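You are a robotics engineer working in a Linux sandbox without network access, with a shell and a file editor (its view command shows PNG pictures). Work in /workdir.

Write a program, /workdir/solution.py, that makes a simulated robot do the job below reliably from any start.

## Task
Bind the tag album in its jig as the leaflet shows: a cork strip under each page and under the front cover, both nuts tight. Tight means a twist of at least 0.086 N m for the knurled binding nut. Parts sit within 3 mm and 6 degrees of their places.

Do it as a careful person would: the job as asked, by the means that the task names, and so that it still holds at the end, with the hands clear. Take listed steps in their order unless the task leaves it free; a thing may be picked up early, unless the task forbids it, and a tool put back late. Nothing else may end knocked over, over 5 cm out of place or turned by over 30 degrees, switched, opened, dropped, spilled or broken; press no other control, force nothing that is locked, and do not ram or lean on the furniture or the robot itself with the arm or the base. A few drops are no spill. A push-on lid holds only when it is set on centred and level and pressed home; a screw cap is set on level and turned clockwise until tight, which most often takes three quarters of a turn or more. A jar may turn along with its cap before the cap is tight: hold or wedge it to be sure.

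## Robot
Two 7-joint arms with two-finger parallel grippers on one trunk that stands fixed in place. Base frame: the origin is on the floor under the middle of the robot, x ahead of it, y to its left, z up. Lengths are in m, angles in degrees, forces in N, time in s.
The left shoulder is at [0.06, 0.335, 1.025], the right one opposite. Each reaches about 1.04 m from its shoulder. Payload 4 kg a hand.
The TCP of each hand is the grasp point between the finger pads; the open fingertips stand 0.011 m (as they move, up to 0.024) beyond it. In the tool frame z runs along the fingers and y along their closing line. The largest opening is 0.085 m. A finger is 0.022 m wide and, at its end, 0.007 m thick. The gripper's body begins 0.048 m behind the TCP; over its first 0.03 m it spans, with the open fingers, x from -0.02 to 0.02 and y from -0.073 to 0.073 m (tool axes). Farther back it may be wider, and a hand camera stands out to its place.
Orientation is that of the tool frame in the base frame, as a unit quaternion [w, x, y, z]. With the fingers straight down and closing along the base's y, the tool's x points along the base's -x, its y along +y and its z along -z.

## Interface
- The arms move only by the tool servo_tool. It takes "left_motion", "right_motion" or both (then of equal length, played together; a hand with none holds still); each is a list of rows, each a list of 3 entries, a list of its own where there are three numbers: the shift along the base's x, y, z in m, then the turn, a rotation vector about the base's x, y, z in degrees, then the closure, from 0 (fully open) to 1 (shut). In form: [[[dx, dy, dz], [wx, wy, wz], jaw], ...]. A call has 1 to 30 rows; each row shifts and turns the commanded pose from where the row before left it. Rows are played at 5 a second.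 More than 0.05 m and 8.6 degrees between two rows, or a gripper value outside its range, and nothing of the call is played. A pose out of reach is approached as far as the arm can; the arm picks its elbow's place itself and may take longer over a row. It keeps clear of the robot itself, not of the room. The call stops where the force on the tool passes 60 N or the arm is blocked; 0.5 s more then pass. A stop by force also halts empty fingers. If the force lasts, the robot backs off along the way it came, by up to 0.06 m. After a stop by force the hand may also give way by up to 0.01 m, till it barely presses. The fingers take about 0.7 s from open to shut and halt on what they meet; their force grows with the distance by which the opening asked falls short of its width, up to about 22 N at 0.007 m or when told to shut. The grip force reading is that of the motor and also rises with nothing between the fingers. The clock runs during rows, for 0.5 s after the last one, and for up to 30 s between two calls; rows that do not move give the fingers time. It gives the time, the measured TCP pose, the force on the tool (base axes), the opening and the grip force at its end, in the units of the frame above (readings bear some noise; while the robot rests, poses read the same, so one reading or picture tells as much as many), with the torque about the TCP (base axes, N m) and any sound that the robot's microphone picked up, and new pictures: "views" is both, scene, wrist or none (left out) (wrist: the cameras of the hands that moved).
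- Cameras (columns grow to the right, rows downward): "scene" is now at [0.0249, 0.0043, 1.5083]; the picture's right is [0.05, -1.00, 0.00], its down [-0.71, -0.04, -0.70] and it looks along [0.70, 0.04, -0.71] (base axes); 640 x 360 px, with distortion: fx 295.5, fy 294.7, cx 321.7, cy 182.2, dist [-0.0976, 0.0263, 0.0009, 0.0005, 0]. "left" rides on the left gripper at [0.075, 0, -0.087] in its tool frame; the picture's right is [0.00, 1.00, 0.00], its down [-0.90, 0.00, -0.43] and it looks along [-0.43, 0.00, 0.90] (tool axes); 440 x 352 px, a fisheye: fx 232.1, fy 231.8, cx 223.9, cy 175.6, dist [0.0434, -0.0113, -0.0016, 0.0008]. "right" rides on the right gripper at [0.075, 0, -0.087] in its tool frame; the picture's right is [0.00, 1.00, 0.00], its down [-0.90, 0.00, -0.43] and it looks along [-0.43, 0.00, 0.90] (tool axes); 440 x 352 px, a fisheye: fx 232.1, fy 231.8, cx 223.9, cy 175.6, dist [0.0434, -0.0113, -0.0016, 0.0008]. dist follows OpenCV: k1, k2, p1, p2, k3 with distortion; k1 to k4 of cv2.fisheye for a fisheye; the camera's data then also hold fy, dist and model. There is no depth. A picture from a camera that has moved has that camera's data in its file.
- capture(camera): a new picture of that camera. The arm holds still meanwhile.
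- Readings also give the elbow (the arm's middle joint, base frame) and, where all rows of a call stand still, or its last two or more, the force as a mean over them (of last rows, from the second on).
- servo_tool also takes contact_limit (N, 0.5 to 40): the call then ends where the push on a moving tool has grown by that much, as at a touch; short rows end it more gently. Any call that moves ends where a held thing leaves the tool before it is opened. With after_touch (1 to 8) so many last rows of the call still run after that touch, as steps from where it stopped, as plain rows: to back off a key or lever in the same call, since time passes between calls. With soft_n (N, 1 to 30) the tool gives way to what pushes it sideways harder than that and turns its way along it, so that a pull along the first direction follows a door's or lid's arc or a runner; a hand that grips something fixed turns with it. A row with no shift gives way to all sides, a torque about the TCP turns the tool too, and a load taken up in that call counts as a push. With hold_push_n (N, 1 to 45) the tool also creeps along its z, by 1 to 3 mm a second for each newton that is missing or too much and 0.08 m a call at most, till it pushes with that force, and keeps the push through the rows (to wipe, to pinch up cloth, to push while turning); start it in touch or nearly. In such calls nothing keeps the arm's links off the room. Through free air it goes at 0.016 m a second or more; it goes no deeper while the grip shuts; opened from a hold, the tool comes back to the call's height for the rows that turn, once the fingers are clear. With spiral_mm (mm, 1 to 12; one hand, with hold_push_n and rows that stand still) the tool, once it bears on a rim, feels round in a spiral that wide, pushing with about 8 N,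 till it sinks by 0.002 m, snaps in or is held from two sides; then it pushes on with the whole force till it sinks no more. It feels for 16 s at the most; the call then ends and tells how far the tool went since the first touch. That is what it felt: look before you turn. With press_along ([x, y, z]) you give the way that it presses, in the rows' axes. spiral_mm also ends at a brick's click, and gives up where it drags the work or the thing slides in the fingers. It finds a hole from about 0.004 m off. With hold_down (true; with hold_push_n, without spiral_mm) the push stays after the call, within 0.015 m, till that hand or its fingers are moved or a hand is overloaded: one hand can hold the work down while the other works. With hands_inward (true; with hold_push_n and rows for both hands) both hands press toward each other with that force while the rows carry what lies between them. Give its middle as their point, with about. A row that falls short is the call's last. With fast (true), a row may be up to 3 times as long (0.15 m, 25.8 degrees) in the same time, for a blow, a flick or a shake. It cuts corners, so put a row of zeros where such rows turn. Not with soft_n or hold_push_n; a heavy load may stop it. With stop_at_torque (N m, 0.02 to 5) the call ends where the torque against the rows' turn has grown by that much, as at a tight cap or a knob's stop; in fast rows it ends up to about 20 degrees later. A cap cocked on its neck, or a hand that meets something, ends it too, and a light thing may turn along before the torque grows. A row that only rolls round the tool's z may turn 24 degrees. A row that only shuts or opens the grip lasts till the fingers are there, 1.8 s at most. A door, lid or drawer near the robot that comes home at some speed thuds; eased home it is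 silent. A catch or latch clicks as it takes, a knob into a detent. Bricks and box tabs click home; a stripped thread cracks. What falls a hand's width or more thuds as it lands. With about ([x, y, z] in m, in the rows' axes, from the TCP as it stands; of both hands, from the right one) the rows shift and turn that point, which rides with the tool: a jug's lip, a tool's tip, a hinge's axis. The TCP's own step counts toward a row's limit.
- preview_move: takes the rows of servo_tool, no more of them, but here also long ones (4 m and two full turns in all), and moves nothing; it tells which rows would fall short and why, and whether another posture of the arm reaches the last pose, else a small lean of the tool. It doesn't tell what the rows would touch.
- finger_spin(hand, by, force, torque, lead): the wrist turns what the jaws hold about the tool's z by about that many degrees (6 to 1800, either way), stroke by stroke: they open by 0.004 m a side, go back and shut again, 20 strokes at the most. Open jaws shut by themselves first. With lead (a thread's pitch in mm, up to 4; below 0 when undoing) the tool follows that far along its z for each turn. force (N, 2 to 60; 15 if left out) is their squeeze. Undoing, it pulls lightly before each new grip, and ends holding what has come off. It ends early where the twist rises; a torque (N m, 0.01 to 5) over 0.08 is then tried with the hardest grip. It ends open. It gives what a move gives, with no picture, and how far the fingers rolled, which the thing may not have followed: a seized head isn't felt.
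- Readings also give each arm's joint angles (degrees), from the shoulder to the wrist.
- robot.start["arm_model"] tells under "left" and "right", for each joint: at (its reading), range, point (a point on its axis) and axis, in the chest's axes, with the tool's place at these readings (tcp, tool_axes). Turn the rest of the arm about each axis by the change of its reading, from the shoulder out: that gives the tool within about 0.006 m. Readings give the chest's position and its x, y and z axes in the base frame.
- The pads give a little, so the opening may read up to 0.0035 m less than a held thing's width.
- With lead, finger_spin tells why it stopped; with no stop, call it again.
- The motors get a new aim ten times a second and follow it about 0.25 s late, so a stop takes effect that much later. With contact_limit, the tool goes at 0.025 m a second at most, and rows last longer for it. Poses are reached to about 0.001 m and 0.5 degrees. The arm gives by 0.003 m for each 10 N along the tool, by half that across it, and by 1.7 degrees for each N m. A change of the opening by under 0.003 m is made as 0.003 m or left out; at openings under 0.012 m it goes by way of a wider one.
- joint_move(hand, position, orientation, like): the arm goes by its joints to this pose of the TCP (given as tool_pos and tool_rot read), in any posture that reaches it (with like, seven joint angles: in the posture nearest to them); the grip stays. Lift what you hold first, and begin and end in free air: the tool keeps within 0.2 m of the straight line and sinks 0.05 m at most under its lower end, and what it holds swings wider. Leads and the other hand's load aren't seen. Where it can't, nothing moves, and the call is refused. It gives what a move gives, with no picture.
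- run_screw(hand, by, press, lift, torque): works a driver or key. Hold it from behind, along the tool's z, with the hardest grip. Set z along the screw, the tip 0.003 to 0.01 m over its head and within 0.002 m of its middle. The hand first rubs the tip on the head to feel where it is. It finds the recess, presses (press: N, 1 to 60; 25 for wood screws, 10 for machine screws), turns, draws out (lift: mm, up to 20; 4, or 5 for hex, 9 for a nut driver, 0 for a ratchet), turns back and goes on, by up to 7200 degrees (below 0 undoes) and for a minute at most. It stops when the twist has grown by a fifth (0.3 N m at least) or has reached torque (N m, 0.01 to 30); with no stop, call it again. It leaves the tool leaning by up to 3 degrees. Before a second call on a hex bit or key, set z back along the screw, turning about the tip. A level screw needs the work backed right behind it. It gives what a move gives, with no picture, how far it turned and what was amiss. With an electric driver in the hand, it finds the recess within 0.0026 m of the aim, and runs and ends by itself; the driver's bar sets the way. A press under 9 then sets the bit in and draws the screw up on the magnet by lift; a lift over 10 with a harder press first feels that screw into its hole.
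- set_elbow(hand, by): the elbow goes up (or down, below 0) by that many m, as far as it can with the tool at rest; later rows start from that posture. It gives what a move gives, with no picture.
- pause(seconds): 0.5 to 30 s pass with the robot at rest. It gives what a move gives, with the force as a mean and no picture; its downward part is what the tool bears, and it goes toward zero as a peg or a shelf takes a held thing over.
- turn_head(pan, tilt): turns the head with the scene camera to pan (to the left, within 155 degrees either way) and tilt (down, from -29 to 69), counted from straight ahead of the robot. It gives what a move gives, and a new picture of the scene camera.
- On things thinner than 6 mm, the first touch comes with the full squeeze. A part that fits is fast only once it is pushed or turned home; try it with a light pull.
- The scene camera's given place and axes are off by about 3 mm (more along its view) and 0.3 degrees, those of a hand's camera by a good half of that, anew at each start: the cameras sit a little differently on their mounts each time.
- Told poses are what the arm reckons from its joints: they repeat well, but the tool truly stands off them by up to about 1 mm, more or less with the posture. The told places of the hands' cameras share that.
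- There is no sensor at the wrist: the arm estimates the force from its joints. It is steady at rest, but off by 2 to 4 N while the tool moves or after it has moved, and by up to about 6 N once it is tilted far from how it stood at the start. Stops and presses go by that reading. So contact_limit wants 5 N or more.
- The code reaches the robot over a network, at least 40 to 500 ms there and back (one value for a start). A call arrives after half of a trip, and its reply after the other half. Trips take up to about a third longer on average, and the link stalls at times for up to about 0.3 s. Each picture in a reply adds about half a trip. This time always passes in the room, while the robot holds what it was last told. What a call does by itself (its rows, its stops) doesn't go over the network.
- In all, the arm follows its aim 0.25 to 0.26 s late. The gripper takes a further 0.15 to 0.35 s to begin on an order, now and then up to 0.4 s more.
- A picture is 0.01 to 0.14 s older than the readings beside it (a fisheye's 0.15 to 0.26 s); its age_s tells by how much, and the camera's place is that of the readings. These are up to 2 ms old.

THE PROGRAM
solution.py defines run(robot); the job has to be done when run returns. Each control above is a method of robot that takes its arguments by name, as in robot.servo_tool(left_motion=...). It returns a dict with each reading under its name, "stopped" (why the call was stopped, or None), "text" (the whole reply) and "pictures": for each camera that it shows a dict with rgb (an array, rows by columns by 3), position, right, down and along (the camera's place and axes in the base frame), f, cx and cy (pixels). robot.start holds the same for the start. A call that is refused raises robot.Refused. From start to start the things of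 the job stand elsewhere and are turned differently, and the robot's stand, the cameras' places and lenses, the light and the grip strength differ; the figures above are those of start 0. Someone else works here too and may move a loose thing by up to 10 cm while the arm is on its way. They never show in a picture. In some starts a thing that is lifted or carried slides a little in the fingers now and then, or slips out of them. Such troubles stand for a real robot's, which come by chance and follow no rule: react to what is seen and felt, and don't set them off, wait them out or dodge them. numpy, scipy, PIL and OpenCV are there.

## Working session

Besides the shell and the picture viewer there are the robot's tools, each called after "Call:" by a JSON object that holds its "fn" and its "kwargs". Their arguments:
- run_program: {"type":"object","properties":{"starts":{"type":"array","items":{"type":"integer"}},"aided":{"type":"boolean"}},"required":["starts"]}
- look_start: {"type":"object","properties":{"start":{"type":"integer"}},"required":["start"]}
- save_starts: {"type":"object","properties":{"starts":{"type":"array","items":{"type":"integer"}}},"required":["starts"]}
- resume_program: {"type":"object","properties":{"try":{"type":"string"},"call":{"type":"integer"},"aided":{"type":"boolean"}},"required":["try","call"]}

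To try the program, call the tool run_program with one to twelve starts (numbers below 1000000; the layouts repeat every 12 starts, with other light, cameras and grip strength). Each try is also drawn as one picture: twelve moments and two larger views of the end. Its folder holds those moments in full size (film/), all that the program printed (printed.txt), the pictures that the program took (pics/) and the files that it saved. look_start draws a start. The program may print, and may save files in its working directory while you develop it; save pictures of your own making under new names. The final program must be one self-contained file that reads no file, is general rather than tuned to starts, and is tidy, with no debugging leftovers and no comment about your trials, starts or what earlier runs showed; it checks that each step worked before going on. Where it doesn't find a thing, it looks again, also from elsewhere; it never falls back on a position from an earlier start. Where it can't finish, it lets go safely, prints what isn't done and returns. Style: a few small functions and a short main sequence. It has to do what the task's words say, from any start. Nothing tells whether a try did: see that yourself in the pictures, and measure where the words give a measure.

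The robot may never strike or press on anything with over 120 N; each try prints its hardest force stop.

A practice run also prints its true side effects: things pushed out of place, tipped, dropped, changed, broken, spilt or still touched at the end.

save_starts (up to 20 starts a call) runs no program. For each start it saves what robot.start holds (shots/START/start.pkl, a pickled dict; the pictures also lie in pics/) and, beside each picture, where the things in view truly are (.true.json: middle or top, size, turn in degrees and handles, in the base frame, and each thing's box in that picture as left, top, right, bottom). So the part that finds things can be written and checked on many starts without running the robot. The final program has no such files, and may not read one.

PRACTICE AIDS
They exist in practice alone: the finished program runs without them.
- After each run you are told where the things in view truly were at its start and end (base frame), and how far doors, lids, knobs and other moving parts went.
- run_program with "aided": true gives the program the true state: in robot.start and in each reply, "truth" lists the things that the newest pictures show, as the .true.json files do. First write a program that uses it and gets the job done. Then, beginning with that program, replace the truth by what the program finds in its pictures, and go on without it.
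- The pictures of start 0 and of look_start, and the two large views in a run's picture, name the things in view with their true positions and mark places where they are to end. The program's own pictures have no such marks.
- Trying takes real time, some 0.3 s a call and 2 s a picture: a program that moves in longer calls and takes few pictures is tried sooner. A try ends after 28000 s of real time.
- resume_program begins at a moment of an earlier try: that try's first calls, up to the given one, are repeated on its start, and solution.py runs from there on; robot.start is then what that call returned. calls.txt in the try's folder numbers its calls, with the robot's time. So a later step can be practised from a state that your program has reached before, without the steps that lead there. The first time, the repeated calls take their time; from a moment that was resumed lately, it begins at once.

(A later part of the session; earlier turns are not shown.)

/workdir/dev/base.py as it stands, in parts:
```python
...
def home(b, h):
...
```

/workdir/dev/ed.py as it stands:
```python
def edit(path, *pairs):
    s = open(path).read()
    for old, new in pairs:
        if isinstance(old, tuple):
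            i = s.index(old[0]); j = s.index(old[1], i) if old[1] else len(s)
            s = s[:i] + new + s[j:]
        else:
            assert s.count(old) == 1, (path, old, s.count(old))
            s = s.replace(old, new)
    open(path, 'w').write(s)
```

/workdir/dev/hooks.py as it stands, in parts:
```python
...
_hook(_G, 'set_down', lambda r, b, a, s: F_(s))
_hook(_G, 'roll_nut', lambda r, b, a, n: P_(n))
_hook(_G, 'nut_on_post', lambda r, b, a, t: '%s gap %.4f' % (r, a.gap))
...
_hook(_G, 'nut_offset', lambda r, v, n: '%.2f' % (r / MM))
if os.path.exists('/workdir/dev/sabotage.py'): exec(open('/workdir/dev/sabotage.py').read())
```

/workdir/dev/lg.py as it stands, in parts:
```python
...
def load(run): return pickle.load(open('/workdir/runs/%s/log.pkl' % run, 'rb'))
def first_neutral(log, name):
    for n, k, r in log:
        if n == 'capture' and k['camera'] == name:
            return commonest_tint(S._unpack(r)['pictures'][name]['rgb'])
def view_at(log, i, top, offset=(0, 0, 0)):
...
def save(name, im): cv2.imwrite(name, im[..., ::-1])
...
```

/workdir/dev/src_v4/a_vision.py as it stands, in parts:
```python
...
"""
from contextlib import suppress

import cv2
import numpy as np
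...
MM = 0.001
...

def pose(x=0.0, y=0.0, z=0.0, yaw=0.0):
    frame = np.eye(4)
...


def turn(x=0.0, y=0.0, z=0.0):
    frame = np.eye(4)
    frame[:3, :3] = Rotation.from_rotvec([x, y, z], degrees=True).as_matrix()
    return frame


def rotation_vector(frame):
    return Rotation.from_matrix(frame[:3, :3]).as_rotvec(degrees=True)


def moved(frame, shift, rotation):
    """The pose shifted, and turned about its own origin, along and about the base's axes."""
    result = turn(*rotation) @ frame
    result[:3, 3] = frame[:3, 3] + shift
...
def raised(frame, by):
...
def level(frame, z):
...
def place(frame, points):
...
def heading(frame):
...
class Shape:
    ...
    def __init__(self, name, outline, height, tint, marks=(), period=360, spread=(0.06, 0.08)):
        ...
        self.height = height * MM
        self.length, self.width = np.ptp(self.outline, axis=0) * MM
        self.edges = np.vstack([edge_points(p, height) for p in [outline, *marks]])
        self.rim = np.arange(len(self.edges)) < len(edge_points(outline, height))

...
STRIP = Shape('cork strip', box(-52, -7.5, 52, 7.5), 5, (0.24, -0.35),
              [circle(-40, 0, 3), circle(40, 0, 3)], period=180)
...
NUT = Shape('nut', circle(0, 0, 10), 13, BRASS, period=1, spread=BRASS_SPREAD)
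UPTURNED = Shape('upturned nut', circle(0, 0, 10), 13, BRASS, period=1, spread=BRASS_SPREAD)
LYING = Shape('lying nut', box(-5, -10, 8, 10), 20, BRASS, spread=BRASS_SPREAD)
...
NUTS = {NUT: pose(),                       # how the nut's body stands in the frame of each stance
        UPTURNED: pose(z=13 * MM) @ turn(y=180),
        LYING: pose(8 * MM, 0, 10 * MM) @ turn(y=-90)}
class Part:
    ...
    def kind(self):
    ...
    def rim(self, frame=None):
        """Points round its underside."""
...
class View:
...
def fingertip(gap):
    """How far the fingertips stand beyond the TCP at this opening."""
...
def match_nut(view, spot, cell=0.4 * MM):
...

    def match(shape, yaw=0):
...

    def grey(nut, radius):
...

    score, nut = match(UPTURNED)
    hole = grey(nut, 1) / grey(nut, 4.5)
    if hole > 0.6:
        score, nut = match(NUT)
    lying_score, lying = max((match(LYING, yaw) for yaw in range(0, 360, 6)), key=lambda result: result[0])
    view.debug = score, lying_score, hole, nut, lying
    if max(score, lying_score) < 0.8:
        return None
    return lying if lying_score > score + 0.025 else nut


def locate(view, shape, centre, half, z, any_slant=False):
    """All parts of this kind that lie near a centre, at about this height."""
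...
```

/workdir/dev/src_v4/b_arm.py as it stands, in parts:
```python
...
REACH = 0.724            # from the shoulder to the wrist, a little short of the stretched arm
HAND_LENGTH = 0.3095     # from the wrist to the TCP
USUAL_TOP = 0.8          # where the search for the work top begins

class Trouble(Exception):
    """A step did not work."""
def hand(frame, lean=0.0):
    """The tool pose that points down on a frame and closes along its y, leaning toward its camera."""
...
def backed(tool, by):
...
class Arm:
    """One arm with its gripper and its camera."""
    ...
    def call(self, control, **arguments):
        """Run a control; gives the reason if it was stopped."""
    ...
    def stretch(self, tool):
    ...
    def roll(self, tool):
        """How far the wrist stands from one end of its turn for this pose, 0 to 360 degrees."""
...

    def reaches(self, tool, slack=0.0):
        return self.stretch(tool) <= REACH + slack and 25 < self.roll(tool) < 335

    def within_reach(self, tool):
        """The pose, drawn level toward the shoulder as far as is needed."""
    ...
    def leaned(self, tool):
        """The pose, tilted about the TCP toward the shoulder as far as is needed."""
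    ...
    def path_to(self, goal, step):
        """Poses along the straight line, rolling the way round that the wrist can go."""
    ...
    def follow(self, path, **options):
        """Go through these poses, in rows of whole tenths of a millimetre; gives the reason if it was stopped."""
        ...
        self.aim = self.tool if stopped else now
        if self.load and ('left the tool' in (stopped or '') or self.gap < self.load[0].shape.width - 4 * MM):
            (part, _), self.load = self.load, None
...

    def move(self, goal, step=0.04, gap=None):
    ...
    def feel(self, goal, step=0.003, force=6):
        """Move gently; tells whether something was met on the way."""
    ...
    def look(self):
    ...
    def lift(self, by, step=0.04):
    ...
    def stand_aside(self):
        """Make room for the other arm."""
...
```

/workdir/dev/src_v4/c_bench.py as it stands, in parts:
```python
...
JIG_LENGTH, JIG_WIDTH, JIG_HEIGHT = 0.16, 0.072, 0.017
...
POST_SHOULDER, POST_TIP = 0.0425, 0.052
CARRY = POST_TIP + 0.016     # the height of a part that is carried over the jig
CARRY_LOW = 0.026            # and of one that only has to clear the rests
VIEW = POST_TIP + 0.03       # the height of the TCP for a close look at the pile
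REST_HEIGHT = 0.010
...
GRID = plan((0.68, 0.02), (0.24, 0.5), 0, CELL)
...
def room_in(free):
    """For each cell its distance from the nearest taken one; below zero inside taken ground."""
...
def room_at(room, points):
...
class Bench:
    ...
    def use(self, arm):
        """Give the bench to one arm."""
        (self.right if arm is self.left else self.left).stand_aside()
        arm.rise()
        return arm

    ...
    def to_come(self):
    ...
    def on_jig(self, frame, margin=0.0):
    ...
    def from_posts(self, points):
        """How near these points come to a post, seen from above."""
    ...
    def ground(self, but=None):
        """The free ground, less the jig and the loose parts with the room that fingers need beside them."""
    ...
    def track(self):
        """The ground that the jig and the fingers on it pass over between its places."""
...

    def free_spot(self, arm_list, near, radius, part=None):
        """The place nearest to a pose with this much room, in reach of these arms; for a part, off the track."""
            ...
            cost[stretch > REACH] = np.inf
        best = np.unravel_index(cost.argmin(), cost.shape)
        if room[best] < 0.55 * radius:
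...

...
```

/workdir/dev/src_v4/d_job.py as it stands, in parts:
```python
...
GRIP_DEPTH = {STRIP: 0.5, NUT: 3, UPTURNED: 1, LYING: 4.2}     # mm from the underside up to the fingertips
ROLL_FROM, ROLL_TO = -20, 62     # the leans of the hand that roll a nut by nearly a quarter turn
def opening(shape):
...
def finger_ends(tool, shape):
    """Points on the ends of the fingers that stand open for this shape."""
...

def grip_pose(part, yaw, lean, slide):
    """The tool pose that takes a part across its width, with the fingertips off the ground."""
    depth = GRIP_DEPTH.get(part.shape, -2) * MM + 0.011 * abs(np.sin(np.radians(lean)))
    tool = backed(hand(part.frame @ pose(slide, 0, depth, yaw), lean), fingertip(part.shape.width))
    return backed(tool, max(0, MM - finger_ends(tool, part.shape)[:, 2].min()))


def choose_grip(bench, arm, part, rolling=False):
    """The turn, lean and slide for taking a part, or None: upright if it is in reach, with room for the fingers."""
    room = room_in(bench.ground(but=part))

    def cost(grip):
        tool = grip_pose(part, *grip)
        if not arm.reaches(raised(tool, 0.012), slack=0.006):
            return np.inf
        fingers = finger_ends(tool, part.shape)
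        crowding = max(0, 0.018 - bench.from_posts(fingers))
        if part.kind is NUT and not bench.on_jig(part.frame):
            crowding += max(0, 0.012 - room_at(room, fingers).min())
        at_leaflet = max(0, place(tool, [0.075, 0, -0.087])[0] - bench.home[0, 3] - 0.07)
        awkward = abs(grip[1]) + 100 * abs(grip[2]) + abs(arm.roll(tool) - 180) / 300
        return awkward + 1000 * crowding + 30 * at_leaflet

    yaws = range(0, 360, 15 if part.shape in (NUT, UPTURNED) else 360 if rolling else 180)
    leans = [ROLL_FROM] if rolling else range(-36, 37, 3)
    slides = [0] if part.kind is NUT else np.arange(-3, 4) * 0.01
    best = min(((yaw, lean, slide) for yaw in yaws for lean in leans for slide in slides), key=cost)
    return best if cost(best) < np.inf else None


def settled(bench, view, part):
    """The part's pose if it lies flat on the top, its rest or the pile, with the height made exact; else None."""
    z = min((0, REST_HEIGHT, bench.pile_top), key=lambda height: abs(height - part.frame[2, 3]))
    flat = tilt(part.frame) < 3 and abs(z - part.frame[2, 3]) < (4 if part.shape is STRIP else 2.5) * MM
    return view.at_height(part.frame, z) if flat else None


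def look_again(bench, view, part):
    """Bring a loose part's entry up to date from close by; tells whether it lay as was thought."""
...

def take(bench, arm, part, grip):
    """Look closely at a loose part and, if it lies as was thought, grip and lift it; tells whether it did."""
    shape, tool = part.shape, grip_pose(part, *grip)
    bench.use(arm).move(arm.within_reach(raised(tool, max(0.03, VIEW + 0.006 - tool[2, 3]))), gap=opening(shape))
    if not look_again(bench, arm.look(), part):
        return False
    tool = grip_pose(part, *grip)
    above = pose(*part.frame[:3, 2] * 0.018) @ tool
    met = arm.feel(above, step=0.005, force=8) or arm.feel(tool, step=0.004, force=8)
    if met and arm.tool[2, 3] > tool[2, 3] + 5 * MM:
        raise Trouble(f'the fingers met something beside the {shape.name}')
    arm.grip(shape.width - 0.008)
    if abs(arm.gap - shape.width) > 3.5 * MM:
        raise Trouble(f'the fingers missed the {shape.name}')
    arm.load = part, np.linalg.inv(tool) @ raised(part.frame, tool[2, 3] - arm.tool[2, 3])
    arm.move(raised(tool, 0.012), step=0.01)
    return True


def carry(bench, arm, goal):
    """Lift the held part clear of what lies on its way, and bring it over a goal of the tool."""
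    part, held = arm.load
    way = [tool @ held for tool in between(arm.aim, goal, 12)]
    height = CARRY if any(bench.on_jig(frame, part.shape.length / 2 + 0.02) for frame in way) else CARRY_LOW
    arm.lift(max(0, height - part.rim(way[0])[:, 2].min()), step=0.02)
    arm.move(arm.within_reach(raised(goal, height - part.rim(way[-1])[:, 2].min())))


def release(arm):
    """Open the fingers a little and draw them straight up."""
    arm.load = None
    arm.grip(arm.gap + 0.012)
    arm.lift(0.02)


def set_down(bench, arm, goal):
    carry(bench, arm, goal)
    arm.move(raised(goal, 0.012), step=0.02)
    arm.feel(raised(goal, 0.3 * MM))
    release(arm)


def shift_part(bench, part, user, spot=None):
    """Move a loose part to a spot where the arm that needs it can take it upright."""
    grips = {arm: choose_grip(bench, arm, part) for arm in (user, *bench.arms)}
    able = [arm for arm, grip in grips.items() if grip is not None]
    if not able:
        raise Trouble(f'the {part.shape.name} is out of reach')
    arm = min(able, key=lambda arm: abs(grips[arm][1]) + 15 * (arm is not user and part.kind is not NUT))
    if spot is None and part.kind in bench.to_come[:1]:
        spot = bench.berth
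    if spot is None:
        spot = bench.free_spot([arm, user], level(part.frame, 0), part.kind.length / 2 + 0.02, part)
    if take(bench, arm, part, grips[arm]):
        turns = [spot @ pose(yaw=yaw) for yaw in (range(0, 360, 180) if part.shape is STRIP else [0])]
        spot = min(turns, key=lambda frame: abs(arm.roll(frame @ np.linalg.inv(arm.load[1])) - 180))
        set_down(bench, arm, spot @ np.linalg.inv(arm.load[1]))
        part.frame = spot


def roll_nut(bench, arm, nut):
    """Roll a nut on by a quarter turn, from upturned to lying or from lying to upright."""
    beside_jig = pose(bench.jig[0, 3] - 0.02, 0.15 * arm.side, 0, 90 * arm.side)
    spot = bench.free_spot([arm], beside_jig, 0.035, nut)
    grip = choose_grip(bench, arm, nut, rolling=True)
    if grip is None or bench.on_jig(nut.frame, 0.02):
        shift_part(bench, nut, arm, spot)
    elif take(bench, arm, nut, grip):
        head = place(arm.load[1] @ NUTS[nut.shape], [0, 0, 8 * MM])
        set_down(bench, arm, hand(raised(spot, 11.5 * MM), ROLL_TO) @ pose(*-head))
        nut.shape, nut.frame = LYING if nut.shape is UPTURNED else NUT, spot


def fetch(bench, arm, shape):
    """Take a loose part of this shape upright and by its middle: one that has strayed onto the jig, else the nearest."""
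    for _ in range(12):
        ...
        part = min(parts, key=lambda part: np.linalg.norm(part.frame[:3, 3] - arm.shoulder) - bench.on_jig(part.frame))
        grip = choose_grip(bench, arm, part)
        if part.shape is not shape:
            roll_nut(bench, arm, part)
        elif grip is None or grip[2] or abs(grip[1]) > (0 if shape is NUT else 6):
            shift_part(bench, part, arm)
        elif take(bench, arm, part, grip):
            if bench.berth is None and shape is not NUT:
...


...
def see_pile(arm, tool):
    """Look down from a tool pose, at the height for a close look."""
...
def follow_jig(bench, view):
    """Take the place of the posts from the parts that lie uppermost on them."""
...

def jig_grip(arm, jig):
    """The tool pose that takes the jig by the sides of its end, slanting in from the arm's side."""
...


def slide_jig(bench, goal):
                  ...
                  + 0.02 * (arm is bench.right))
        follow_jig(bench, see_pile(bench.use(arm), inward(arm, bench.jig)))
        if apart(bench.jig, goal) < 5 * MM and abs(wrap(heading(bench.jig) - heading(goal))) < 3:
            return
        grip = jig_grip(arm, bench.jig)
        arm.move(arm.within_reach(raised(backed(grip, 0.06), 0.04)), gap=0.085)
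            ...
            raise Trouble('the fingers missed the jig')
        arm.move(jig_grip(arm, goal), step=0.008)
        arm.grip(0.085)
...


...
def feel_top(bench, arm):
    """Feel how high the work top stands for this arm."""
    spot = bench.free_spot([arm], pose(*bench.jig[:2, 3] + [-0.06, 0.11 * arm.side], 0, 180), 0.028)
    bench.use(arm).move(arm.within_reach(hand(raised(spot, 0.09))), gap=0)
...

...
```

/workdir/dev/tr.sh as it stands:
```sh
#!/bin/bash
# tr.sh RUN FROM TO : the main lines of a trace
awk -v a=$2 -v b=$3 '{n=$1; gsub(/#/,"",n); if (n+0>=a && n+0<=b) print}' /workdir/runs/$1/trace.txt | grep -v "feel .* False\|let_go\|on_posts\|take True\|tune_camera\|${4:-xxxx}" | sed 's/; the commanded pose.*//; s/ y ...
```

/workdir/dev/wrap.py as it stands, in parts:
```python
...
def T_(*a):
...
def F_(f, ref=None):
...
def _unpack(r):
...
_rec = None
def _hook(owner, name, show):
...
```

```bash
cd /workdir; cat > /tmp/e1.py <<'E'
import sys; sys.path.insert(0,'/workdir/dev')
from ed import edit
edit('src/a_vision.py',
(('def pose(x=0.0', 'def rotation_vector'), '''def turn(x=0.0, y=0.0, z=0.0):
    frame = np.eye(4)
    frame[:3, :3] = cv2.Rodrigues(np.radians([x, y, z]))[0]
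    return frame


def pose(x=0.0, y=0.0, z=0.0, yaw=0.0):
    frame = turn(z=yaw)
    frame[:3, 3] = x, y, z
    return frame


'''),
("""        self.length, self.width = np.ptp(self.outline, axis=0) * MM
""", """        self.length, self.width = np.ptp(self.outline, axis=0) * MM
        self.narrowest = min(self.length, self.width)
"""),
(("    score, nut = match(UPTURNED)", "def locate("), '''    score, nut = match(UPTURNED)
    shows_hole = grey(nut, 1) < 0.5 * grey(nut, 4.5)
    if not shows_hole:
        score, nut = match(NUT)
        lying = max((match(LYING, yaw) for yaw in range(0, 360, 6)), key=lambda result: result[0])
        if lying[0] > score + 0.025:
            score, nut = lying
    return nut if score > 0.8 else None


'''))
edit('src/b_arm.py',
("""    def reaches(self, tool, slack=0.0):
        return self.stretch(tool) <= REACH + slack and 25 < self.roll(tool) < 335
""", """    def reaches(self, tool):
        \"\"\"Whether the arm can take this pose without swinging its elbow out to the wall on the left.\"\"\"
        at_wall = self.name == 'left' and tool[1, 2] < -0.35
        return self.stretch(tool) <= REACH + 0.006 and 25 < self.roll(tool) < 335 and not at_wall
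"""),
("self.load[0].shape.width - 4 * MM", "self.load[0].shape.narrowest - 4 * MM"))
edit('src/c_bench.py',
("""CARRY = POST_TIP + 0.016     # the height of a part that is carried over the jig
CARRY_LOW = 0.026            # and of one that only has to clear the rests
""", """OVER_JIG, OVER_RESTS, OVER_GROUND = POST_TIP + 0.016, 0.026, 0.01     # heights at which parts are carried
"""),
("""        (self.right if arm is self.left else self.left).stand_aside()
""", """        (self.right if arm is self.left else self.left).stand_aside()
"""),
(("    def free_spot(", "        best = np.unravel"), '''    def free_spot(self, arm, near, radius, part=None):
        """The place nearest to a pose with this much room, in reach of an arm; for a part, off the track."""
        room = room_in(self.ground() if part is None else self.ground(but=part) & ~self.track())
        cost = np.linalg.norm(GRID[..., :2] - near[:2, 3], axis=-1) + 20 * np.maximum(0, radius - room)
        cost[np.linalg.norm(GRID + [0, 0, HAND_LENGTH + 0.06] - arm.shoulder, axis=-1) > REACH] = np.inf
'''))
edit('src/d_job.py',
(("def grip_pose(", "def settled("), '''def grip_pose(part, yaw, lean, slide):
    """The tool pose that takes a part by its sides, with the fingertips off the ground."""
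    depth = GRIP_DEPTH.get(part.shape, -2) * MM + 0.011 * abs(np.sin(np.radians(lean)))
    tool = backed(hand(part.frame @ pose(z=depth, yaw=yaw) @ pose(x=slide), lean), fingertip(part.shape.width))
    return backed(tool, max(0, MM - finger_ends(tool, part.shape)[:, 2].min()))


def strain(bench, arm, tool):
    """How ill a tool pose suits an arm: out of its reach, its wrist far round, its camera at the leaflet."""
    at_leaflet = max(0, place(tool, CAMERA)[0] - bench.home[0, 3] - 0.07)
    return 1000 * (not arm.reaches(tool)) + abs(arm.roll(tool) - 180) / 300 + 30 * at_leaflet


def choose_grip(bench, arm, part, rolling=False):
    """The turn, lean and slide for taking a part, or None: upright if it is in reach, with room for the fingers."""
    room = room_in(bench.ground(but=part))
    on_ground = part.kind is NUT and not bench.on_jig(part.frame)

    def cost(grip):
        tool = grip_pose(part, *grip)
        fingers = finger_ends(tool, part.shape)
        clearance = min(0.012, bench.from_posts(fingers) - 0.006, room_at(room, fingers).min() if on_ground else 1)
        crowding = ((0.012 - clearance) / 0.003) ** 2
        askew = abs(grip[1]) + 20 * abs(grip[2]) / part.shape.length
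        return strain(bench, arm, raised(tool, 0.012)) + askew + crowding + 1000 * (rolling and crowding > 9)

    yaws = range(0, 360, 15 if part.shape in (NUT, UPTURNED) else 360 if rolling else 90 if part.kind is NUT else 180)
    leans = [ROLL_FROM] if rolling else range(-36, 37, 3)
    slides = [0] if rolling else (0, -0.006, 0.006) if part.kind is NUT else np.arange(-3, 4) * 0.01
    best = min(product(yaws, leans, slides), key=cost)
    return best if cost(best) < 1000 else None


'''),
(("def take(", "def release("), '''def take(bench, arm, part, grip):
    """Look closely at a loose part and, if it lies as was thought, grip and lift it; tells whether it did."""
    shape, tool = part.shape, grip_pose(part, *grip)
    height = max(VIEW + 0.006, tool[2, 3] + 0.03)
    yaws = heading(part.frame) + np.array([-90, 90]) if shape is LYING else [heading(tool)]
    lookouts = [arm.leaned(hand(pose(*part.frame[:2, 3], height, yaw))) for yaw in yaws]
    bench.use(arm).move(min(lookouts, key=lambda lookout: strain(bench, arm, lookout)), gap=opening(shape))
    if not look_again(bench, arm.look(), part):
        return False
    tool = grip_pose(part, *grip)
    arm.move(arm.within_reach(raised(tool, height - tool[2, 3])))
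    above = pose(*part.frame[:3, 2] * 0.018) @ tool
    met = arm.feel(above, step=0.005, force=8) or arm.feel(tool, step=0.004, force=8)
    if met and arm.tool[2, 3] > tool[2, 3] + 5 * MM:
        raise Trouble(f'the fingers met something beside the {shape.name}')
    arm.grip(shape.narrowest - 0.008)
    if not shape.narrowest - 3.5 * MM < arm.gap < shape.width + 3.5 * MM:
        raise Trouble(f'the fingers missed the {shape.name}')
    arm.load = part, np.linalg.inv(tool) @ raised(part.frame, tool[2, 3] - arm.tool[2, 3])
    arm.move(raised(tool, OVER_GROUND), step=0.01)
    return True


def carry(bench, arm, goal):
    """Bring the held part over a goal of the tool, slowly and no higher than what lies on its way calls for."""
    part, held = arm.load
    room, radius = room_in(bench.ground(but=part)), part.kind.length / 2

    def needed_height(frame):
        if bench.on_jig(frame, radius + 0.02):
            return OVER_JIG
        return OVER_GROUND if room_at(room, frame[:3, 3]) > radius + 0.012 else OVER_RESTS

    way = [arm.aim, *arm.path_to(goal, 0.012)]
    ramps = 0.02 * np.abs(np.subtract.outer(range(len(way)), range(len(way))))
    heights = (np.array([needed_height(tool @ held) for tool in way]) - ramps).max(1)
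    way = [arm.within_reach(raised(tool, z - part.rim(tool @ held)[:, 2].min())) for tool, z in zip(way, heights)]
    arm.lift(max(0, way[0][2, 3] - arm.aim[2, 3]), step=0.02)
    arm.follow(way[1:])
    arm.move(way[-1])


'''),
(("def set_down(", "def fetch("), '''def set_down(bench, arm, goal):
    carry(bench, arm, goal)
    arm.move(raised(goal, OVER_GROUND), step=0.02)
    arm.feel(raised(goal, 0.3 * MM))
    release(arm)


def shift_part(bench, part, user, near=None):
    """Move a loose part to where the arm that needs it can take it upright, or let the other arm bring it nearer."""
    grips = {arm: choose_grip(bench, arm, part) for arm in bench.arms}
    able = [arm for arm, grip in grips.items() if grip is not None]
    if not able:
        raise Trouble(f'the {part.shape.name} is out of reach')
    arm = min(able, key=lambda arm: abs(grips[arm][1]) + 20 * (arm is not user))
    if arm is not user:
        near = bench.jig
    if arm is user and bench.berth is not None and part.kind is bench.to_come[0]:
        spot = bench.berth
    else:
        spot = bench.free_spot(arm, part.frame if near is None else near, part.kind.length / 2 + 0.02, part)
    if take(bench, arm, part, grips[arm]):
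        unheld = np.linalg.inv(arm.load[1])
        turns = [spot @ pose(yaw=yaw) for yaw in range(0, 360, 30 if part.shape in (NUT, UPTURNED) else 180)]
        spot = min(turns, key=lambda frame: strain(bench, arm, raised(frame @ unheld, OVER_RESTS)))
        set_down(bench, arm, spot @ unheld)
        part.frame = spot


def roll_nut(bench, nut):
    """Roll a nut on by a quarter turn, from upturned to lying or from lying to upright."""
    arm, beside_jig = bench.right, pose(bench.home[0, 3] - 0.08, bench.home[1, 3] - 0.14, 0, -120)
    grip = choose_grip(bench, arm, nut, rolling=True)
    if grip is None or bench.on_jig(nut.frame, 0.03):
        shift_part(bench, nut, arm, beside_jig)
        return
    spot = bench.free_spot(arm, beside_jig, 0.035, nut)
    if take(bench, arm, nut, grip):
        head = place(arm.load[1] @ NUTS[nut.shape], [0, 0, 8 * MM])
        set_down(bench, arm, hand(raised(spot, 11.5 * MM), ROLL_TO) @ pose(*-head))
        nut.shape, nut.frame = LYING if nut.shape is UPTURNED else NUT, spot


'''),
("""        grip = choose_grip(bench, arm, part)
        if part.shape is not shape:
            roll_nut(bench, arm, part)
        elif grip is None""", """        if part.shape is not shape:
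            roll_nut(bench, part)
            continue
        grip = choose_grip(bench, arm, part)
        if grip is None"""),
(("def jig_grip(", "        follow_jig(bench, see_pile(bench.use"), '''def jig_grip(jig):
    """The tool pose that takes the jig by the sides of its right end, slanting in from the right."""
    return backed(hand(jig @ pose(x=0.06, z=0.011), lean=37), fingertip(JIG_WIDTH))


def slide_jig(bench, goal):
    """Slide the jig over the top to a pose."""
    arm = bench.right
    for _ in range(4):
'''),
("grip = jig_grip(arm, bench.jig)", "grip = jig_grip(bench.jig)"),
("arm.move(jig_grip(arm, goal)", "arm.move(jig_grip(goal)"),
("bench.free_spot([arm], pose(*bench.jig", "bench.free_spot(arm, pose(*bench.jig"))
edit('src/a_vision.py', ("from contextlib import suppress\n", "from contextlib import suppress\nfrom itertools import product\n"))
edit('src/b_arm.py', ("USUAL_TOP = 0.8 ", "CAMERA = (0.075, 0, -0.087)     # its place in the tool\nUSUAL_TOP = 0.8 "))
E
python3 /tmp/e1.py
cat > dev/sabotage_src.py <<'E'
# practice only: let go of carried parts at random moments, to exercise the recovery
_srng = None; _sab = dict(n=0, armed=False); _follow0 = Arm.follow
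def _follow1(arm, path, **k):
    global _srng
    names = [sys._getframe(i).f_code.co_name for i in range(1, 6)]
    if names[0] != 'carry' or 'let_go' in names: return _follow0(arm, path, **k)
    if _srng is None: _srng = np.random.default_rng(int(abs(sum(_rec.start['left_tool_pos']) + 7 * _rec.start['right_tool_pos'][0]) * 1e4) + SAB_SEED)
    part, held = arm.load
    p = SAB_P['nut' if part.kind is NUT else 'strip' if part.kind is STRIP else 'page']
    if _sab['n'] >= SAB_MAX or _srng.random() > p: return _follow0(arm, path, **k)
    _sab['n'] += 1
    u = _srng.uniform(SAB_FROM, 1.0); n = max(1, int(round(u * len(path))))
    if part.kind is NUT and SAB_TIP:
        _follow0(arm, path[:n]); g = arm.aim
        arm.move(arm.within_reach(hand(level(g, max(g[2, 3], .045)), _srng.uniform(*SAB_TIP))))
    else:
        _follow0(arm, path[:n])
    T_('#%d SABOTAGE %s u%.2f at %s' % (len(_rec.log) - 1, part.shape.name, u, F_(arm.tool @ held)))
    arm.load = None; arm.grip(arm.gap + 0.006); arm.call('pause', seconds=1)
    raise Trouble('sabotage')
Arm.follow = _follow1
E
sed -i "s/_hook(_G, 'roll_nut', lambda r, b, a, n: P_(n))/_hook(_G, 'roll_nut', lambda r, b, n: P_(n))/" dev/hooks.py
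cat >> dev/hooks.py <<'E'
_hook(_G, 'slide_jig', lambda r, b, g: 'jig %s goal %s' % (F_(b.jig), F_(g)))
E
dev/build.sh "" && grep -n "CARRY\|LAYERS\[len" src/*.py
```

```text
src/c_bench.py:114:        return LAYERS[len(self.pile):] + (NUT,) * (len(POSTS) - len(self.fastened))
```

```bash
cd /workdir; cat > /tmp/e2.py <<'E'
import sys; sys.path.insert(0,'/workdir/dev')
from ed import edit
edit('src/d_job.py',
(("    way = [arm.aim, *arm.path_to(goal, 0.012)]", "def release("), '''    way = [arm.aim, *arm.path_to(goal, 0.012)]
    lows = np.array([part.rim(tool @ held)[:, 2].min() for tool in way])
    needs = np.array([needed_height(tool @ held) for tool in way])
    needs[0] = max(needs[0], lows[0])
    ramps = 0.02 * np.abs(np.subtract.outer(range(len(way)), range(len(way))))
    rises = (needs - ramps).max(1) - lows
    way = [arm.within_reach(raised(tool, rise)) for tool, rise in zip(way, rises)]
    arm.move(way[0], step=0.02)
    arm.follow(way[1:])
    arm.move(way[-1])


'''),
("""        turns = [spot @ pose(yaw=yaw) for yaw in range(0, 360, 30 if part.shape in (NUT, UPTURNED) else 180)]
""", """        turns = [spot @ pose(yaw=yaw) for yaw in range(0, 360, {NUT: 30, UPTURNED: 30, LYING: 360}.get(part.shape, 180))]
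"""))
E
python3 /tmp/e2.py; dev/build.sh ""
```

```text
(no output)
```

Call:
{"fn": "run_program", "kwargs": {"starts": [20,23,2,4], "aided": true}}

```text
start 20: the program ran to its end; ended at 1347 s after 487 calls; force stops 0; side effects: none; picture: runs/016_start20/film.png
truly, at the start (base frame, m): cork strip middle [0.715, -0.172, 0.812], turned 38.0 degrees; green page middle [0.741, 0.318, 0.814], turned -180.0 degrees; cork strip middle [0.742, -0.207, 0.812], turned 38.0 degrees; pink page middle [0.742, 0.148, 0.814], turned -180.0 degrees; cork strip middle [0.77, -0.243, 0.812], turned 38.0 degrees; brown front cover middle [0.742, 0.233, 0.811], turned -180.0 degrees; knurled binding nut middle [0.664, -0.001, 0.806], turned 61.0 degrees; knurled binding nut middle [0.667, -0.053, 0.806], turned -16.0 degrees; page rest middle [0.742, 0.233, 0.805], turned -90.0 degrees; blue back cover middle [0.775, 0.01, 0.835], turned -90.0 degrees; binding jig middle [0.775, 0.01, 0.811], turned -90.0 degrees
truly, at the end (base frame, m): cork strip middle [0.793, 0.003, 0.823], turned 90.0 degrees; green page middle [0.774, 0.012, 0.829], turned -90.0 degrees; pink page middle [0.773, 0.012, 0.837], turned -90.0 degrees; brown front cover middle [0.773, 0.012, 0.843], turned -90.0 degrees; knurled binding nut middle [0.794, 0.042, 0.851], turned -86.0 degrees; knurled binding nut middle [0.793, -0.038, 0.851], turned 33.0 degrees; page rest middle [0.742, 0.233, 0.805], turned -90.0 degrees; strip rest middle [0.742, -0.207, 0.805], turned -52.0 degrees; sheet of pink paper middle [0.52, -0.63, 0.76], its own corners [[0.416, -0.555, 0.76], [0.424, -0.715, 0.76], [0.624, -0.705, 0.76], [0.616, -0.545, 0.76]], 100% lying open; blue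 back cover middle [0.773, 0.013, 0.835], turned -90.0 degrees; binding jig middle [0.773, 0.013, 0.811], turned -90.0 degrees; middle left small parts cabinet drawer middle [0.875, -0.605, 0.897], slid to 0.0 (shut 0.0, open 0.125); top left small parts cabinet drawer middle [0.875, -0.605, 0.994], slid to 0.0 (shut 0.0, open 0.125)
truly, parts that move: middle left small parts cabinet drawer slides from 0 (shut) to 125 (open) mm: 0 at the start, 0 to 0 on the way, 0 at the end; top left small parts cabinet drawer slides from 0 (shut) to 125 (open) mm: 0 at the start, 0 to 0 on the way, 0 at the end; right low cupboard door turns from 0 (shut) to 108 (open) degrees: 0 at the start, 0 to 0 on the way, 0 at the end; left low cupboard door turns from 0 (shut) to 108 (open) degrees: 0 at the start, 0 to 0 on the way, 0 at the end; bottom left small parts cabinet drawer slides from 0 (shut) to 125 (open) mm: 0 at the start, 0 to 0 on the way, 0 at the end
Trouble: the nut slipped out of the fingers.
Trouble: the pink page slipped out of the fingers.
The album is bound and both nuts are tight.

start 23: the program ran to its end; ended at 622 s after 378 calls; force stops 0; side effects: none; picture: runs/016_start23/film.png
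truly, at the start (base frame, m): cork strip middle [0.659, -0.192, 0.812], turned 5.0 degrees; green page middle [0.67, 0.277, 0.814], turned -175.0 degrees; cork strip middle [0.662, -0.237, 0.812], turned 5.0 degrees; pink page middle [0.685, 0.108, 0.814], turned -175.0 degrees; cork strip middle [0.666, -0.282, 0.812], turned 5.0 degrees; brown front cover middle [0.678, 0.192, 0.811], turned -175.0 degrees; knurled binding nut middle [0.637, -0.108, 0.806], turned -90.0 degrees; knurled binding nut middle [0.635, -0.023, 0.806], turned 31.0 degrees; page rest middle [0.678, 0.192, 0.805], turned -85.0 degrees; blue back cover middle [0.725, -0.04, 0.835], turned -90.0 degrees; strip rest middle [0.662, -0.237, 0.805], turned -85.0 degrees; binding jig middle [0.725, -0.04, 0.811], turned -90.0 degrees
truly, at the end (base frame, m): cork strip middle [0.659, -0.192, 0.812], turned 5.0 degrees; green page middle [0.665, 0.272, 0.815], turned -167.0 degrees; cork strip middle [0.662, -0.237, 0.812], turned 5.0 degrees; pink page middle [0.685, 0.108, 0.814], turned -175.0 degrees; cork strip middle [0.745, -0.047, 0.823], turned 90.0 degrees; brown front cover middle [0.676, 0.211, 0.811], turned -175.0 degrees; knurled binding nut middle [0.601, -0.165, 0.806], turned -75.0 degrees; knurled binding nut middle [0.598, -0.126, 0.806], turned 32.0 degrees; strip rest middle [0.662, -0.237, 0.805], turned -85.0 degrees; page rest middle [0.678, 0.192, 0.805], turned -85.0 degrees; blue back cover middle [0.725, -0.038, 0.835], turned -90.0 degrees; binding jig middle [0.725, -0.038, 0.811], turned -90.0 degrees; album leaflet middle [0.874, -0.063, 0.94], turned -94.0 degrees; sheet of pink paper middle [0.47, -0.68, 0.76], its own corners [[0.366, -0.605, 0.76],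 [0.374, -0.765, 0.76], [0.574, -0.755, 0.76], [0.566, -0.595, 0.76]], 100% lying open; middle left small parts cabinet drawer middle [0.825, -0.655, 0.897], slid to 0.0 (shut 0.0, open 0.125); top left small parts cabinet drawer middle [0.825, -0.655, 0.994], slid to 0.0 (shut 0.0, open 0.125)
truly, parts that move: middle left small parts cabinet drawer slides from 0 (shut) to 125 (open) mm: 0 at the start, 0 to 0 on the way, 0 at the end; top left small parts cabinet drawer slides from 0 (shut) to 125 (open) mm: 0 at the start, 0 to 0 on the way, 0 at the end; right low cupboard door turns from 0 (shut) to 108 (open) degrees: 0 at the start, 0 to 0 on the way, 0 at the end; left low cupboard door turns from 0 (shut) to 108 (open) degrees: 0 at the start, 0 to 0 on the way, 0 at the end; bottom left small parts cabinet drawer slides from 0 (shut) to 125 (open) mm: 0 at the start, 0 to 0 on the way, 0 at the end
Trouble: the nut is not where it was.
Trouble: the green page slipped out of the fingers.
Trouble: the fingers missed the green page.
Trouble: the fingers missed the green page.
Trouble: the fingers missed the green page.
Trouble: the fingers missed the green page.
Trouble: the fingers missed the green page.
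Trouble: the fingers missed the green page.
Trouble: the fingers missed the green page.
Not done: adding a green page; adding a cork strip; adding a pink page; adding a cork strip; adding a front cover; tightening the left nut; tightening the right nut; tightening the left nut.

start 2: the program ran to its end; ended at 1113 s after 456 calls; force stops 0; side effects: none; picture: runs/016_start2/film.png
truly, at the start (base frame, m): cork strip middle [0.664, -0.132, 0.812], turned 13.0 degrees; green page middle [0.706, 0.376, 0.814], turned 172.0 degrees; cork strip middle [0.674, -0.176, 0.812], turned 13.0 degrees; pink page middle [0.682, 0.208, 0.814], turned 172.0 degrees; cork strip middle [0.685, -0.219, 0.812], turned 13.0 degrees; brown front cover middle [0.694, 0.292, 0.811], turned 172.0 degrees; knurled binding nut middle [0.636, -0.062, 0.806], turned -64.0 degrees; knurled binding nut middle [0.656, 0.031, 0.806], turned -81.0 degrees; strip rest middle [0.674, -0.176, 0.805], turned -77.0 degrees; blue back cover middle [0.725, 0.01, 0.835], turned -90.0 degrees; page rest middle [0.694, 0.292, 0.805], turned -98.0 degrees; sheet of pink paper middle [0.47, -0.63, 0.76], its own corners [[0.366, -0.555, 0.76], [0.374, -0.715, 0.76], [0.574, -0.705, 0.76], [0.566, -0.545, 0.76]], 100% lying open; binding jig middle [0.725, 0.01, 0.811], turned -90.0 degrees; top left small parts cabinet drawer middle [0.825, -0.605, 0.994], slid to 0.0 (shut 0.0, open 0.125)
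truly, at the end (base frame, m): cork strip middle [0.747, -0.001, 0.839], turned 90.0 degrees; green page middle [0.728, 0.01, 0.829], turned -90.0 degrees; cork strip middle [0.747, 0.0, 0.823], turned 90.0 degrees; pink page middle [0.728, 0.009, 0.837], turned -90.0 degrees; cork strip middle [0.748, -0.001, 0.831], turned 91.0 degrees; brown front cover middle [0.728, 0.009, 0.843], turned -90.0 degrees; knurled binding nut middle [0.748, -0.041, 0.851], turned -65.0 degrees; knurled binding nut middle [0.747, 0.039, 0.851], turned 150.0 degrees; page rest middle [0.694, 0.292, 0.805], turned -98.0 degrees; strip rest middle [0.674, -0.176, 0.805], turned -77.0 degrees; blue back cover middle [0.727, 0.009, 0.835], turned -90.0 degrees; binding jig middle [0.727, 0.01, 0.811], turned -90.0 degrees; sheet of pink paper middle [0.47, -0.63, 0.76], its own corners [[0.366, -0.555, 0.76], [0.374, -0.715, 0.76], [0.574, -0.705, 0.76], [0.566, -0.545, 0.76]], 100% lying open; middle left small parts cabinet drawer middle [0.825, -0.605, 0.897], slid to 0.0 (shut 0.0, open 0.125); top left small parts cabinet drawer middle [0.825, -0.605, 0.994], slid to 0.0 (shut 0.0, open 0.125); album leaflet middle [0.874, 0.019, 0.94], turned -91.0 degrees
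truly, parts that move: top left small parts cabinet drawer slides from 0 (shut) to 125 (open) mm: 0 at the start, 0 to 0 on the way, 0 at the end; middle left small parts cabinet drawer slides from 0 (shut) to 125 (open) mm: 0 at the start, 0 to 0 on the way, 0 at the end; bottom left small parts cabinet drawer slides from 0 (shut) to 125 (open) mm: 0 at the start, 0 to 0 on the way, 0 at the end; right low cupboard door turns from 0 (shut) to 108 (open) degrees: 0 at the start, 0 to 0 on the way, 0 at the end; left low cupboard door turns from 0 (shut) to 108 (open) degrees: 0 at the start, 0 to 0 on the way, 0 at the end
The album is bound and both nuts are tight.

start 4: the program ran to its end; ended at 1338 s after 576 calls; force stops 0; side effects: none; picture: runs/016_start4/film.png
truly, at the start (base frame, m): cork strip middle [0.657, -0.173, 0.812], turned 5.0 degrees; green page middle [0.691, 0.327, 0.814], turned 174.0 degrees; cork strip middle [0.661, -0.218, 0.812], turned 5.0 degrees; pink page middle [0.674, 0.158, 0.814], turned 174.0 degrees; cork strip middle [0.665, -0.263, 0.812], turned 5.0 degrees; brown front cover middle [0.682, 0.242, 0.811], turned 174.0 degrees; knurled binding nut middle [0.647, 0.011, 0.806], turned -88.0 degrees; knurled binding nut middle [0.647, -0.028, 0.806], turned -38.0 degrees; blue back cover middle [0.725, -0.04, 0.835], turned -90.0 degrees; binding jig middle [0.725, -0.04, 0.811], turned -90.0 degrees
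truly, at the end (base frame, m): cork strip middle [0.745, -0.046, 0.839], turned 90.0 degrees; green page middle [0.725, -0.036, 0.829], turned -90.0 degrees; cork strip middle [0.745, -0.046, 0.831], turned 91.0 degrees; pink page middle [0.725, -0.036, 0.837], turned -90.0 degrees; cork strip middle [0.745, -0.046, 0.823], turned 91.0 degrees; brown front cover middle [0.725, -0.036, 0.843], turned -90.0 degrees; knurled binding nut middle [0.745, -0.005, 0.851], turned -144.0 degrees; knurled binding nut middle [0.746, -0.085, 0.851], turned 62.0 degrees; strip rest middle [0.661, -0.218, 0.805], turned -85.0 degrees; page rest middle [0.682, 0.242, 0.805], turned -96.0 degrees; blue back cover middle [0.725, -0.036, 0.835], turned -89.0 degrees; binding jig middle [0.725, -0.036, 0.811], turned -90.0 degrees; album leaflet middle [0.879, -0.024, 0.94], turned -88.0 degrees; sheet of pink paper middle [0.47, -0.68, 0.76], its own corners [[0.366, -0.605, 0.76], [0.374, -0.765, 0.76], [0.574, -0.755, 0.76], [0.566, -0.595, 0.76]], 100% lying open; middle left small parts cabinet drawer middle [0.825, -0.654, 0.897], slid to 0.0 (shut 0.0, open 0.125); top left small parts cabinet drawer middle [0.825, -0.654, 0.994], slid to 0.0 (shut 0.0, open 0.125)
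truly, parts that move: middle left small parts cabinet drawer slides from 0 (shut) to 125 (open) mm: 0 at the start, 0 to 0 on the way, 0 at the end; top left small parts cabinet drawer slides from 0 (shut) to 125 (open) mm: 0 at the start, 0 to 0 on the way, 0 at the end; right low cupboard door turns from 0 (shut) to 108 (open) degrees: 0 at the start, 0 to 0 on the way, 0 at the end; left low cupboard door turns from 0 (shut) to 108 (open) degrees: 0 at the start, 0 to 0 on the way, 0 at the end; bottom left small parts cabinet drawer slides from 0 (shut) to 125 (open) mm: 0 at the start, 0 to 0 on the way, 0 at the end
Trouble: the nut slipped out of the fingers.
Trouble: the pink page slipped out of the fingers.
Trouble: the way for the jig does not come clear.
The album is bound and both nuts are tight.
```

```bash
cd /workdir; dev/tr.sh 016_start23 55 260 "rub\|work_down\|see_held" | head -80
```

```text
#69 121s survey jig [724.9 -40.1 0.0 y-90.14 t0.00] .. nut[634 -21 0 y0 t0] nut[600 -164 0 y0 t0]
#73 136s look_again True nut [634.7 -23.0 0.0 y-0.00 t0.00] true 635 -23 0 y31 t0 q1.00
#85 153s set_down [598.0 -126.0 26.1 y150.00 t0.00]
#101 179s slide_jig jig [644.5 -18.4 0.0 y-90.24 t0.00] goal [644.1 -18.4 0.0 y-90.00 t0.00]
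#101 179s attempt STEP draw_jig_near [] True
#109 196s attempt STEP new ['left'] True
#117 211s attempt STEP new ['right'] True
#121 214s threaded False cork strip q0.59
#125 220s look_again True cork strip [665.9 -282.0 10.0 y4.79 t0.00] true 666 -282 10 y5 t0 q0.99
#147 254s feel right True off [0.29 0.13 -2.80 | -0.16 0.00 -0.10] F [-0.2, -0.5, 0.8]
#148 254s press_down 
#152 258s threaded True cork strip q0.92
#152 258s attempt STEP add_layer ['cork strip'] True
#157 266s threaded False green page q0.50
#161 272s look_again True green page [670.3 277.1 10.0 y-175.34 t0.00] true 670 277 10 y-175 t0 q0.99
   #168 servo_tool: stopped in row 5 (left hand): the held thing left the tool
#168 283s TROUBLE the green page slipped out of the fingers
#184 300s survey jig [645.3 -17.7 0.0 y-90.89 t0.00] fro[678 192 8 y-174 t1] gre[666 247 11 y-166 t0] pin[685 108 9 y-175 t0] cor[661 -238 5 y4 t0] cor[657 -192 7 y4 t0] 
#188 314s threaded False green page q0.45
#192 321s look_again True green page [666.4 246.6 10.0 y-166.72 t0.00] true 667 247 10 y-166 t3 q0.99
   #196 servo_tool: stopped in row 1 (left hand): the held thing left the tool
#196 328s TROUBLE the fingers missed the green page
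#211 343s survey jig [645.4 -17.6 0.0 y-90.94 t0.00] fro[678 196 7 y-174 t0] gre[667 252 8 y-167 t2] pin[684 108 9 y-175 t0] cor[662 -237 6 y4 t0] cor[658 -191 7 y4 t0] n
#214 355s threaded False green page q0.48
#218 361s look_again True green page [666.2 250.1 10.0 y-166.82 t0.00] true 667 250 10 y-167 t3 q0.98
#222 368s TROUBLE the fingers missed the green page
#238 388s survey jig [645.4 -17.3 0.0 y-90.92 t0.00] fro[677 198 8 y-175 t1] gre[666 253 11 y-167 t1] pin[685 108 8 y-175 t0] cor[662 -237 5 y4 t0] cor[658 -192 7 y4 t0] 
#242 402s threaded False green page q0.49
#246 408s look_again True green page [665.9 253.3 10.0 y-166.96 t0.00] true 666 254 10 y-167 t3 q0.99
#250 415s TROUBLE the fingers missed the green page
```

```bash
cd /workdir; grep -n "TROUBLE" runs/016_start4/trace.txt; dev/tr.sh 016_start4 200 400 "rub\|work_down\|see_held" | head -70
```

```text
31:#78 147s TROUBLE the nut slipped out of the fingers
119:#255 439s TROUBLE the pink page slipped out of the fingers
151:#324 545s TROUBLE the way for the jig does not come clear
#204 360s threaded False cork strip q0.50
#208 365s look_again True cork strip [661.1 -218.4 10.0 y4.75 t0.00] true 661 -218 10 y5 t0 q0.37
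#235 408s press_down 
#239 411s threaded True cork strip q0.84
#239 411s attempt STEP add_layer ['cork strip'] True
#244 421s threaded False pink page q0.55
#248 427s look_again True pink page [673.9 157.7 10.0 y174.29 t0.00] true 674 158 10 y174 t0 q0.99
   #255 servo_tool: stopped in row 6 (left hand): the held thing left the tool
#255 439s TROUBLE the pink page slipped out of the fingers
#269 456s survey jig [645.2 -12.7 0.0 y-90.43 t0.00] fro[683 241 8 y172 t0] pin[668 100 11 y-159 t3] cor[656 -173 8 y4 t0] nut[605 -128 0 y-36 t0] nut[635 -51 33 y138 t0]
#273 469s threaded False pink page q0.55
#277 475s look_again True pink page [668.4 98.6 16.7 y-159.14 t10.47] true 669 100 10 y-159 t11 q0.98
#289 494s set_down [673.9 157.6 28.1 y174.29 t0.00]
#293 499s look_again False lying nut [639.8 -60.5 33.0 y96.00 t0.00] true 606 -132 0 y-8 t0 q0.98
#293 499s take False left [15  0  0] gap 0.0341
#297 503s look_again False lying nut [640.7 -55.4 33.0 y-114.00 t0.00] true 606 -132 0 y-8 t0 q0.98
#297 503s take False left [90  0  0] gap 0.0341
#300 506s look_again False lying nut [640.0 -60.5 33.0 y96.00 t0.00] true 606 -132 0 y-8 t0 q0.98
#300 506s take False left [270   0   0] gap 0.0341
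#303 510s look_again False lying nut [640.5 -55.8 33.0 y-114.00 t0.00] true 606 -132 0 y-8 t0 q0.98
#303 510s take False left [90  0  0] gap 0.0341
#306 513s look_again False lying nut [640.3 -60.6 33.0 y96.00 t0.00] true 606 -132 0 y-8 t0 q0.98
#306 513s take False left [270   0   0] gap 0.0341
#309 516s look_again False lying nut [640.8 -57.6 33.0 y132.00 t0.00] true 606 -132 0 y-8 t0 q0.98
#309 516s take False left [90  0  0] gap 0.0341
#312 520s look_again False lying nut [639.8 -53.5 33.0 y162.00 t0.00] true 606 -132 0 y-8 t0 q0.98
#312 520s take False left [0 0 0] gap 0.0341
#315 526s look_again False lying nut [632.9 -63.9 33.0 y132.00 t0.00] true 606 -132 0 y-8 t0 q0.98
#315 526s take False left [0 0 0] gap 0.0341
#318 532s look_again False lying nut [639.0 -53.7 33.0 y168.00 t0.00] true 606 -132 0 y-8 t0 q0.98
#318 532s take False left [90  0  0] gap 0.0341
#321 538s look_again False lying nut [633.5 -63.7 33.0 y132.00 t0.00] true 606 -132 0 y-8 t0 q0.98
#321 538s take False left [0 0 0] gap 0.0341
#324 545s look_again False lying nut [638.8 -54.2 33.0 y168.00 t0.00] true 606 -132 0 y-8 t0 q0.98
#324 545s take False left [90  0  0] gap 0.0341
#324 545s TROUBLE the way for the jig does not come clear
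#336 560s survey jig [645.2 -12.7 0.0 y-90.43 t0.00] fro[683 243 7 y174 t0] pin[675 158 8 y174 t1] cor[656 -173 7 y4 t0] nut[615 99 0 y0 t0] nut[605 -131 0 y0 t0]
#339 570s threaded False pink page q0.57
#343 577s look_again True pink page [674.7 157.9 10.0 y174.51 t0.00] true 675 158 10 y175 t0 q1.00
#358 601s feel left True off [-0.34 -0.10 -3.17 | -0.36 0.27 -0.18] F [-0.7, 2.0, 2.8]
#369 620s feel left True off [0.64 -0.13 -2.40 | 0.40 -0.24 -0.03] F [-1.2, 0.8, 2.4]
#370 621s press_down 
#374 625s threaded True pink page q0.97
#374 625s attempt STEP add_layer ['pink page'] True
#379 634s threaded False cork strip q0.57
#383 639s look_again True cork strip [657.0 -173.7 10.0 y4.77 t0.00] true 657 -173 10 y5 t0 q1.00
```

```bash
cd /workdir; cat > dev/cap.py <<'E'
# cap.py RUN CALL... : sheet of the last captures at or before these calls
import sys; sys.path.insert(0,'/workdir/dev')
from lg import *
log = load(sys.argv[1]); ims = []
for c in sys.argv[2:]:
    i = max(j for j in range(int(c) + 1) if log[j][0] == 'capture')
    im = S._unpack(log[i][2])['pictures'][log[i][1]['camera']]['rgb']
    im = cv2.resize(im, None, fx=1.5, fy=1.5, interpolation=cv2.INTER_CUBIC)
    cv2.putText(im, str(i), (5, 20), 0, 0.7, (255, 0, 0), 2); ims.append(im)
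while len(ims) % 2: ims.append(ims[0] * 0)
save('/tmp/cap.png', np.vstack([np.hstack(ims[i:i + 2]) for i in range(0, len(ims), 2)]))
E
python3 dev/cap.py 016_start23 192 246; cp /tmp/cap.png /tmp/cap1.png; python3 dev/cap.py 016_start4 293 261; sed -n '/^#192 /,/^#222 /p' runs/016_start23/trace.txt | grep -v survey | cut -c1-200; python3 - <<'E'
import pickle
log=pickle.load(open('/workdir/runs/016_start23/log.pkl','rb'))
for i in (194,195,196,220,221,222,249,250): print(i, log[i][0], log[i][2]['left_finger_gap'], log[i][2]['left_tool_pos'], log[i][2]['left_ft_force'], log[i][2]['left_grip_force'], log[i][2]['stopped'])
E
```

```text
#192 321s look_again True green page [666.4 246.6 10.0 y-166.72 t0.00] true 667 247 10 y-166 t3 q0.99
#194 324s feel left False off [0.03 -0.28 0.16 | 0.21 0.14 0.18] F [0.4, 1.0, 2.0]
#195 326s feel left False off [-0.01 -0.09 -0.64 | -0.03 0.23 0.31] F [-1.0, 1.9, 3.2]
   #196 servo_tool: stopped in row 1 (left hand): the held thing left the tool; the commanded pose is now the measured one
#196 328s TROUBLE the fingers missed the green page
#199 330s let_go 
#214 355s threaded False green page q0.48
#214 355s on_posts back cover q0.98 [645.3 -17.4 17.2 y-90.91 t0.06] true 645 -18 17 y-91 t0
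#214 355s on_posts cork strip q0.97 [665.4 -27.5 19.2 y-90.93 t0.01] true 666 -28 20 y89 t0
#218 361s look_again True green page [666.2 250.1 10.0 y-166.82 t0.00] true 667 250 10 y-167 t3 q0.98
#220 364s feel left False off [0.28 0.11 0.76 | -0.10 -0.13 0.08] F [0.2, 0.7, 2.0]
#221 366s feel left False off [0.48 0.16 -0.64 | -0.23 -0.03 0.21] F [-1.3, 0.6, 3.2]
#222 368s TROUBLE the fingers missed the green page
194 servo_tool 0.0703 [0.6664, 0.2469, 0.8462] [0.4, 1.0, 2.0] 0.1 None
195 servo_tool 0.0703 [0.6664, 0.2467, 0.829] [-1.0, 1.9, 3.2] 0.2 None
196 servo_tool 0.0487 [0.6681, 0.2443, 0.835] [-1.6, 1.2, 0.3] 0.3 stopped in row 1 (left hand): the held thing left the tool; the commanded pose is now the measured one
220 servo_tool 0.0703 [0.6665, 0.2501, 0.8456] [0.2, 0.7, 2.0] 0.1 None
221 servo_tool 0.0703 [0.6667, 0.2501, 0.829] [-1.3, 0.6, 3.2] 0.2 None
222 servo_tool 0.0461 [0.6682, 0.2476, 0.8345] [-1.2, -1.4, 9.8] 6.3 None
249 servo_tool 0.0703 [0.6667, 0.2536, 0.8291] [-1.3, 0.7, 3.1] 0.0 None
250 servo_tool 0.0456 [0.6683, 0.2513, 0.8346] [-0.7, -1.2, 8.2] 5.6 None
```

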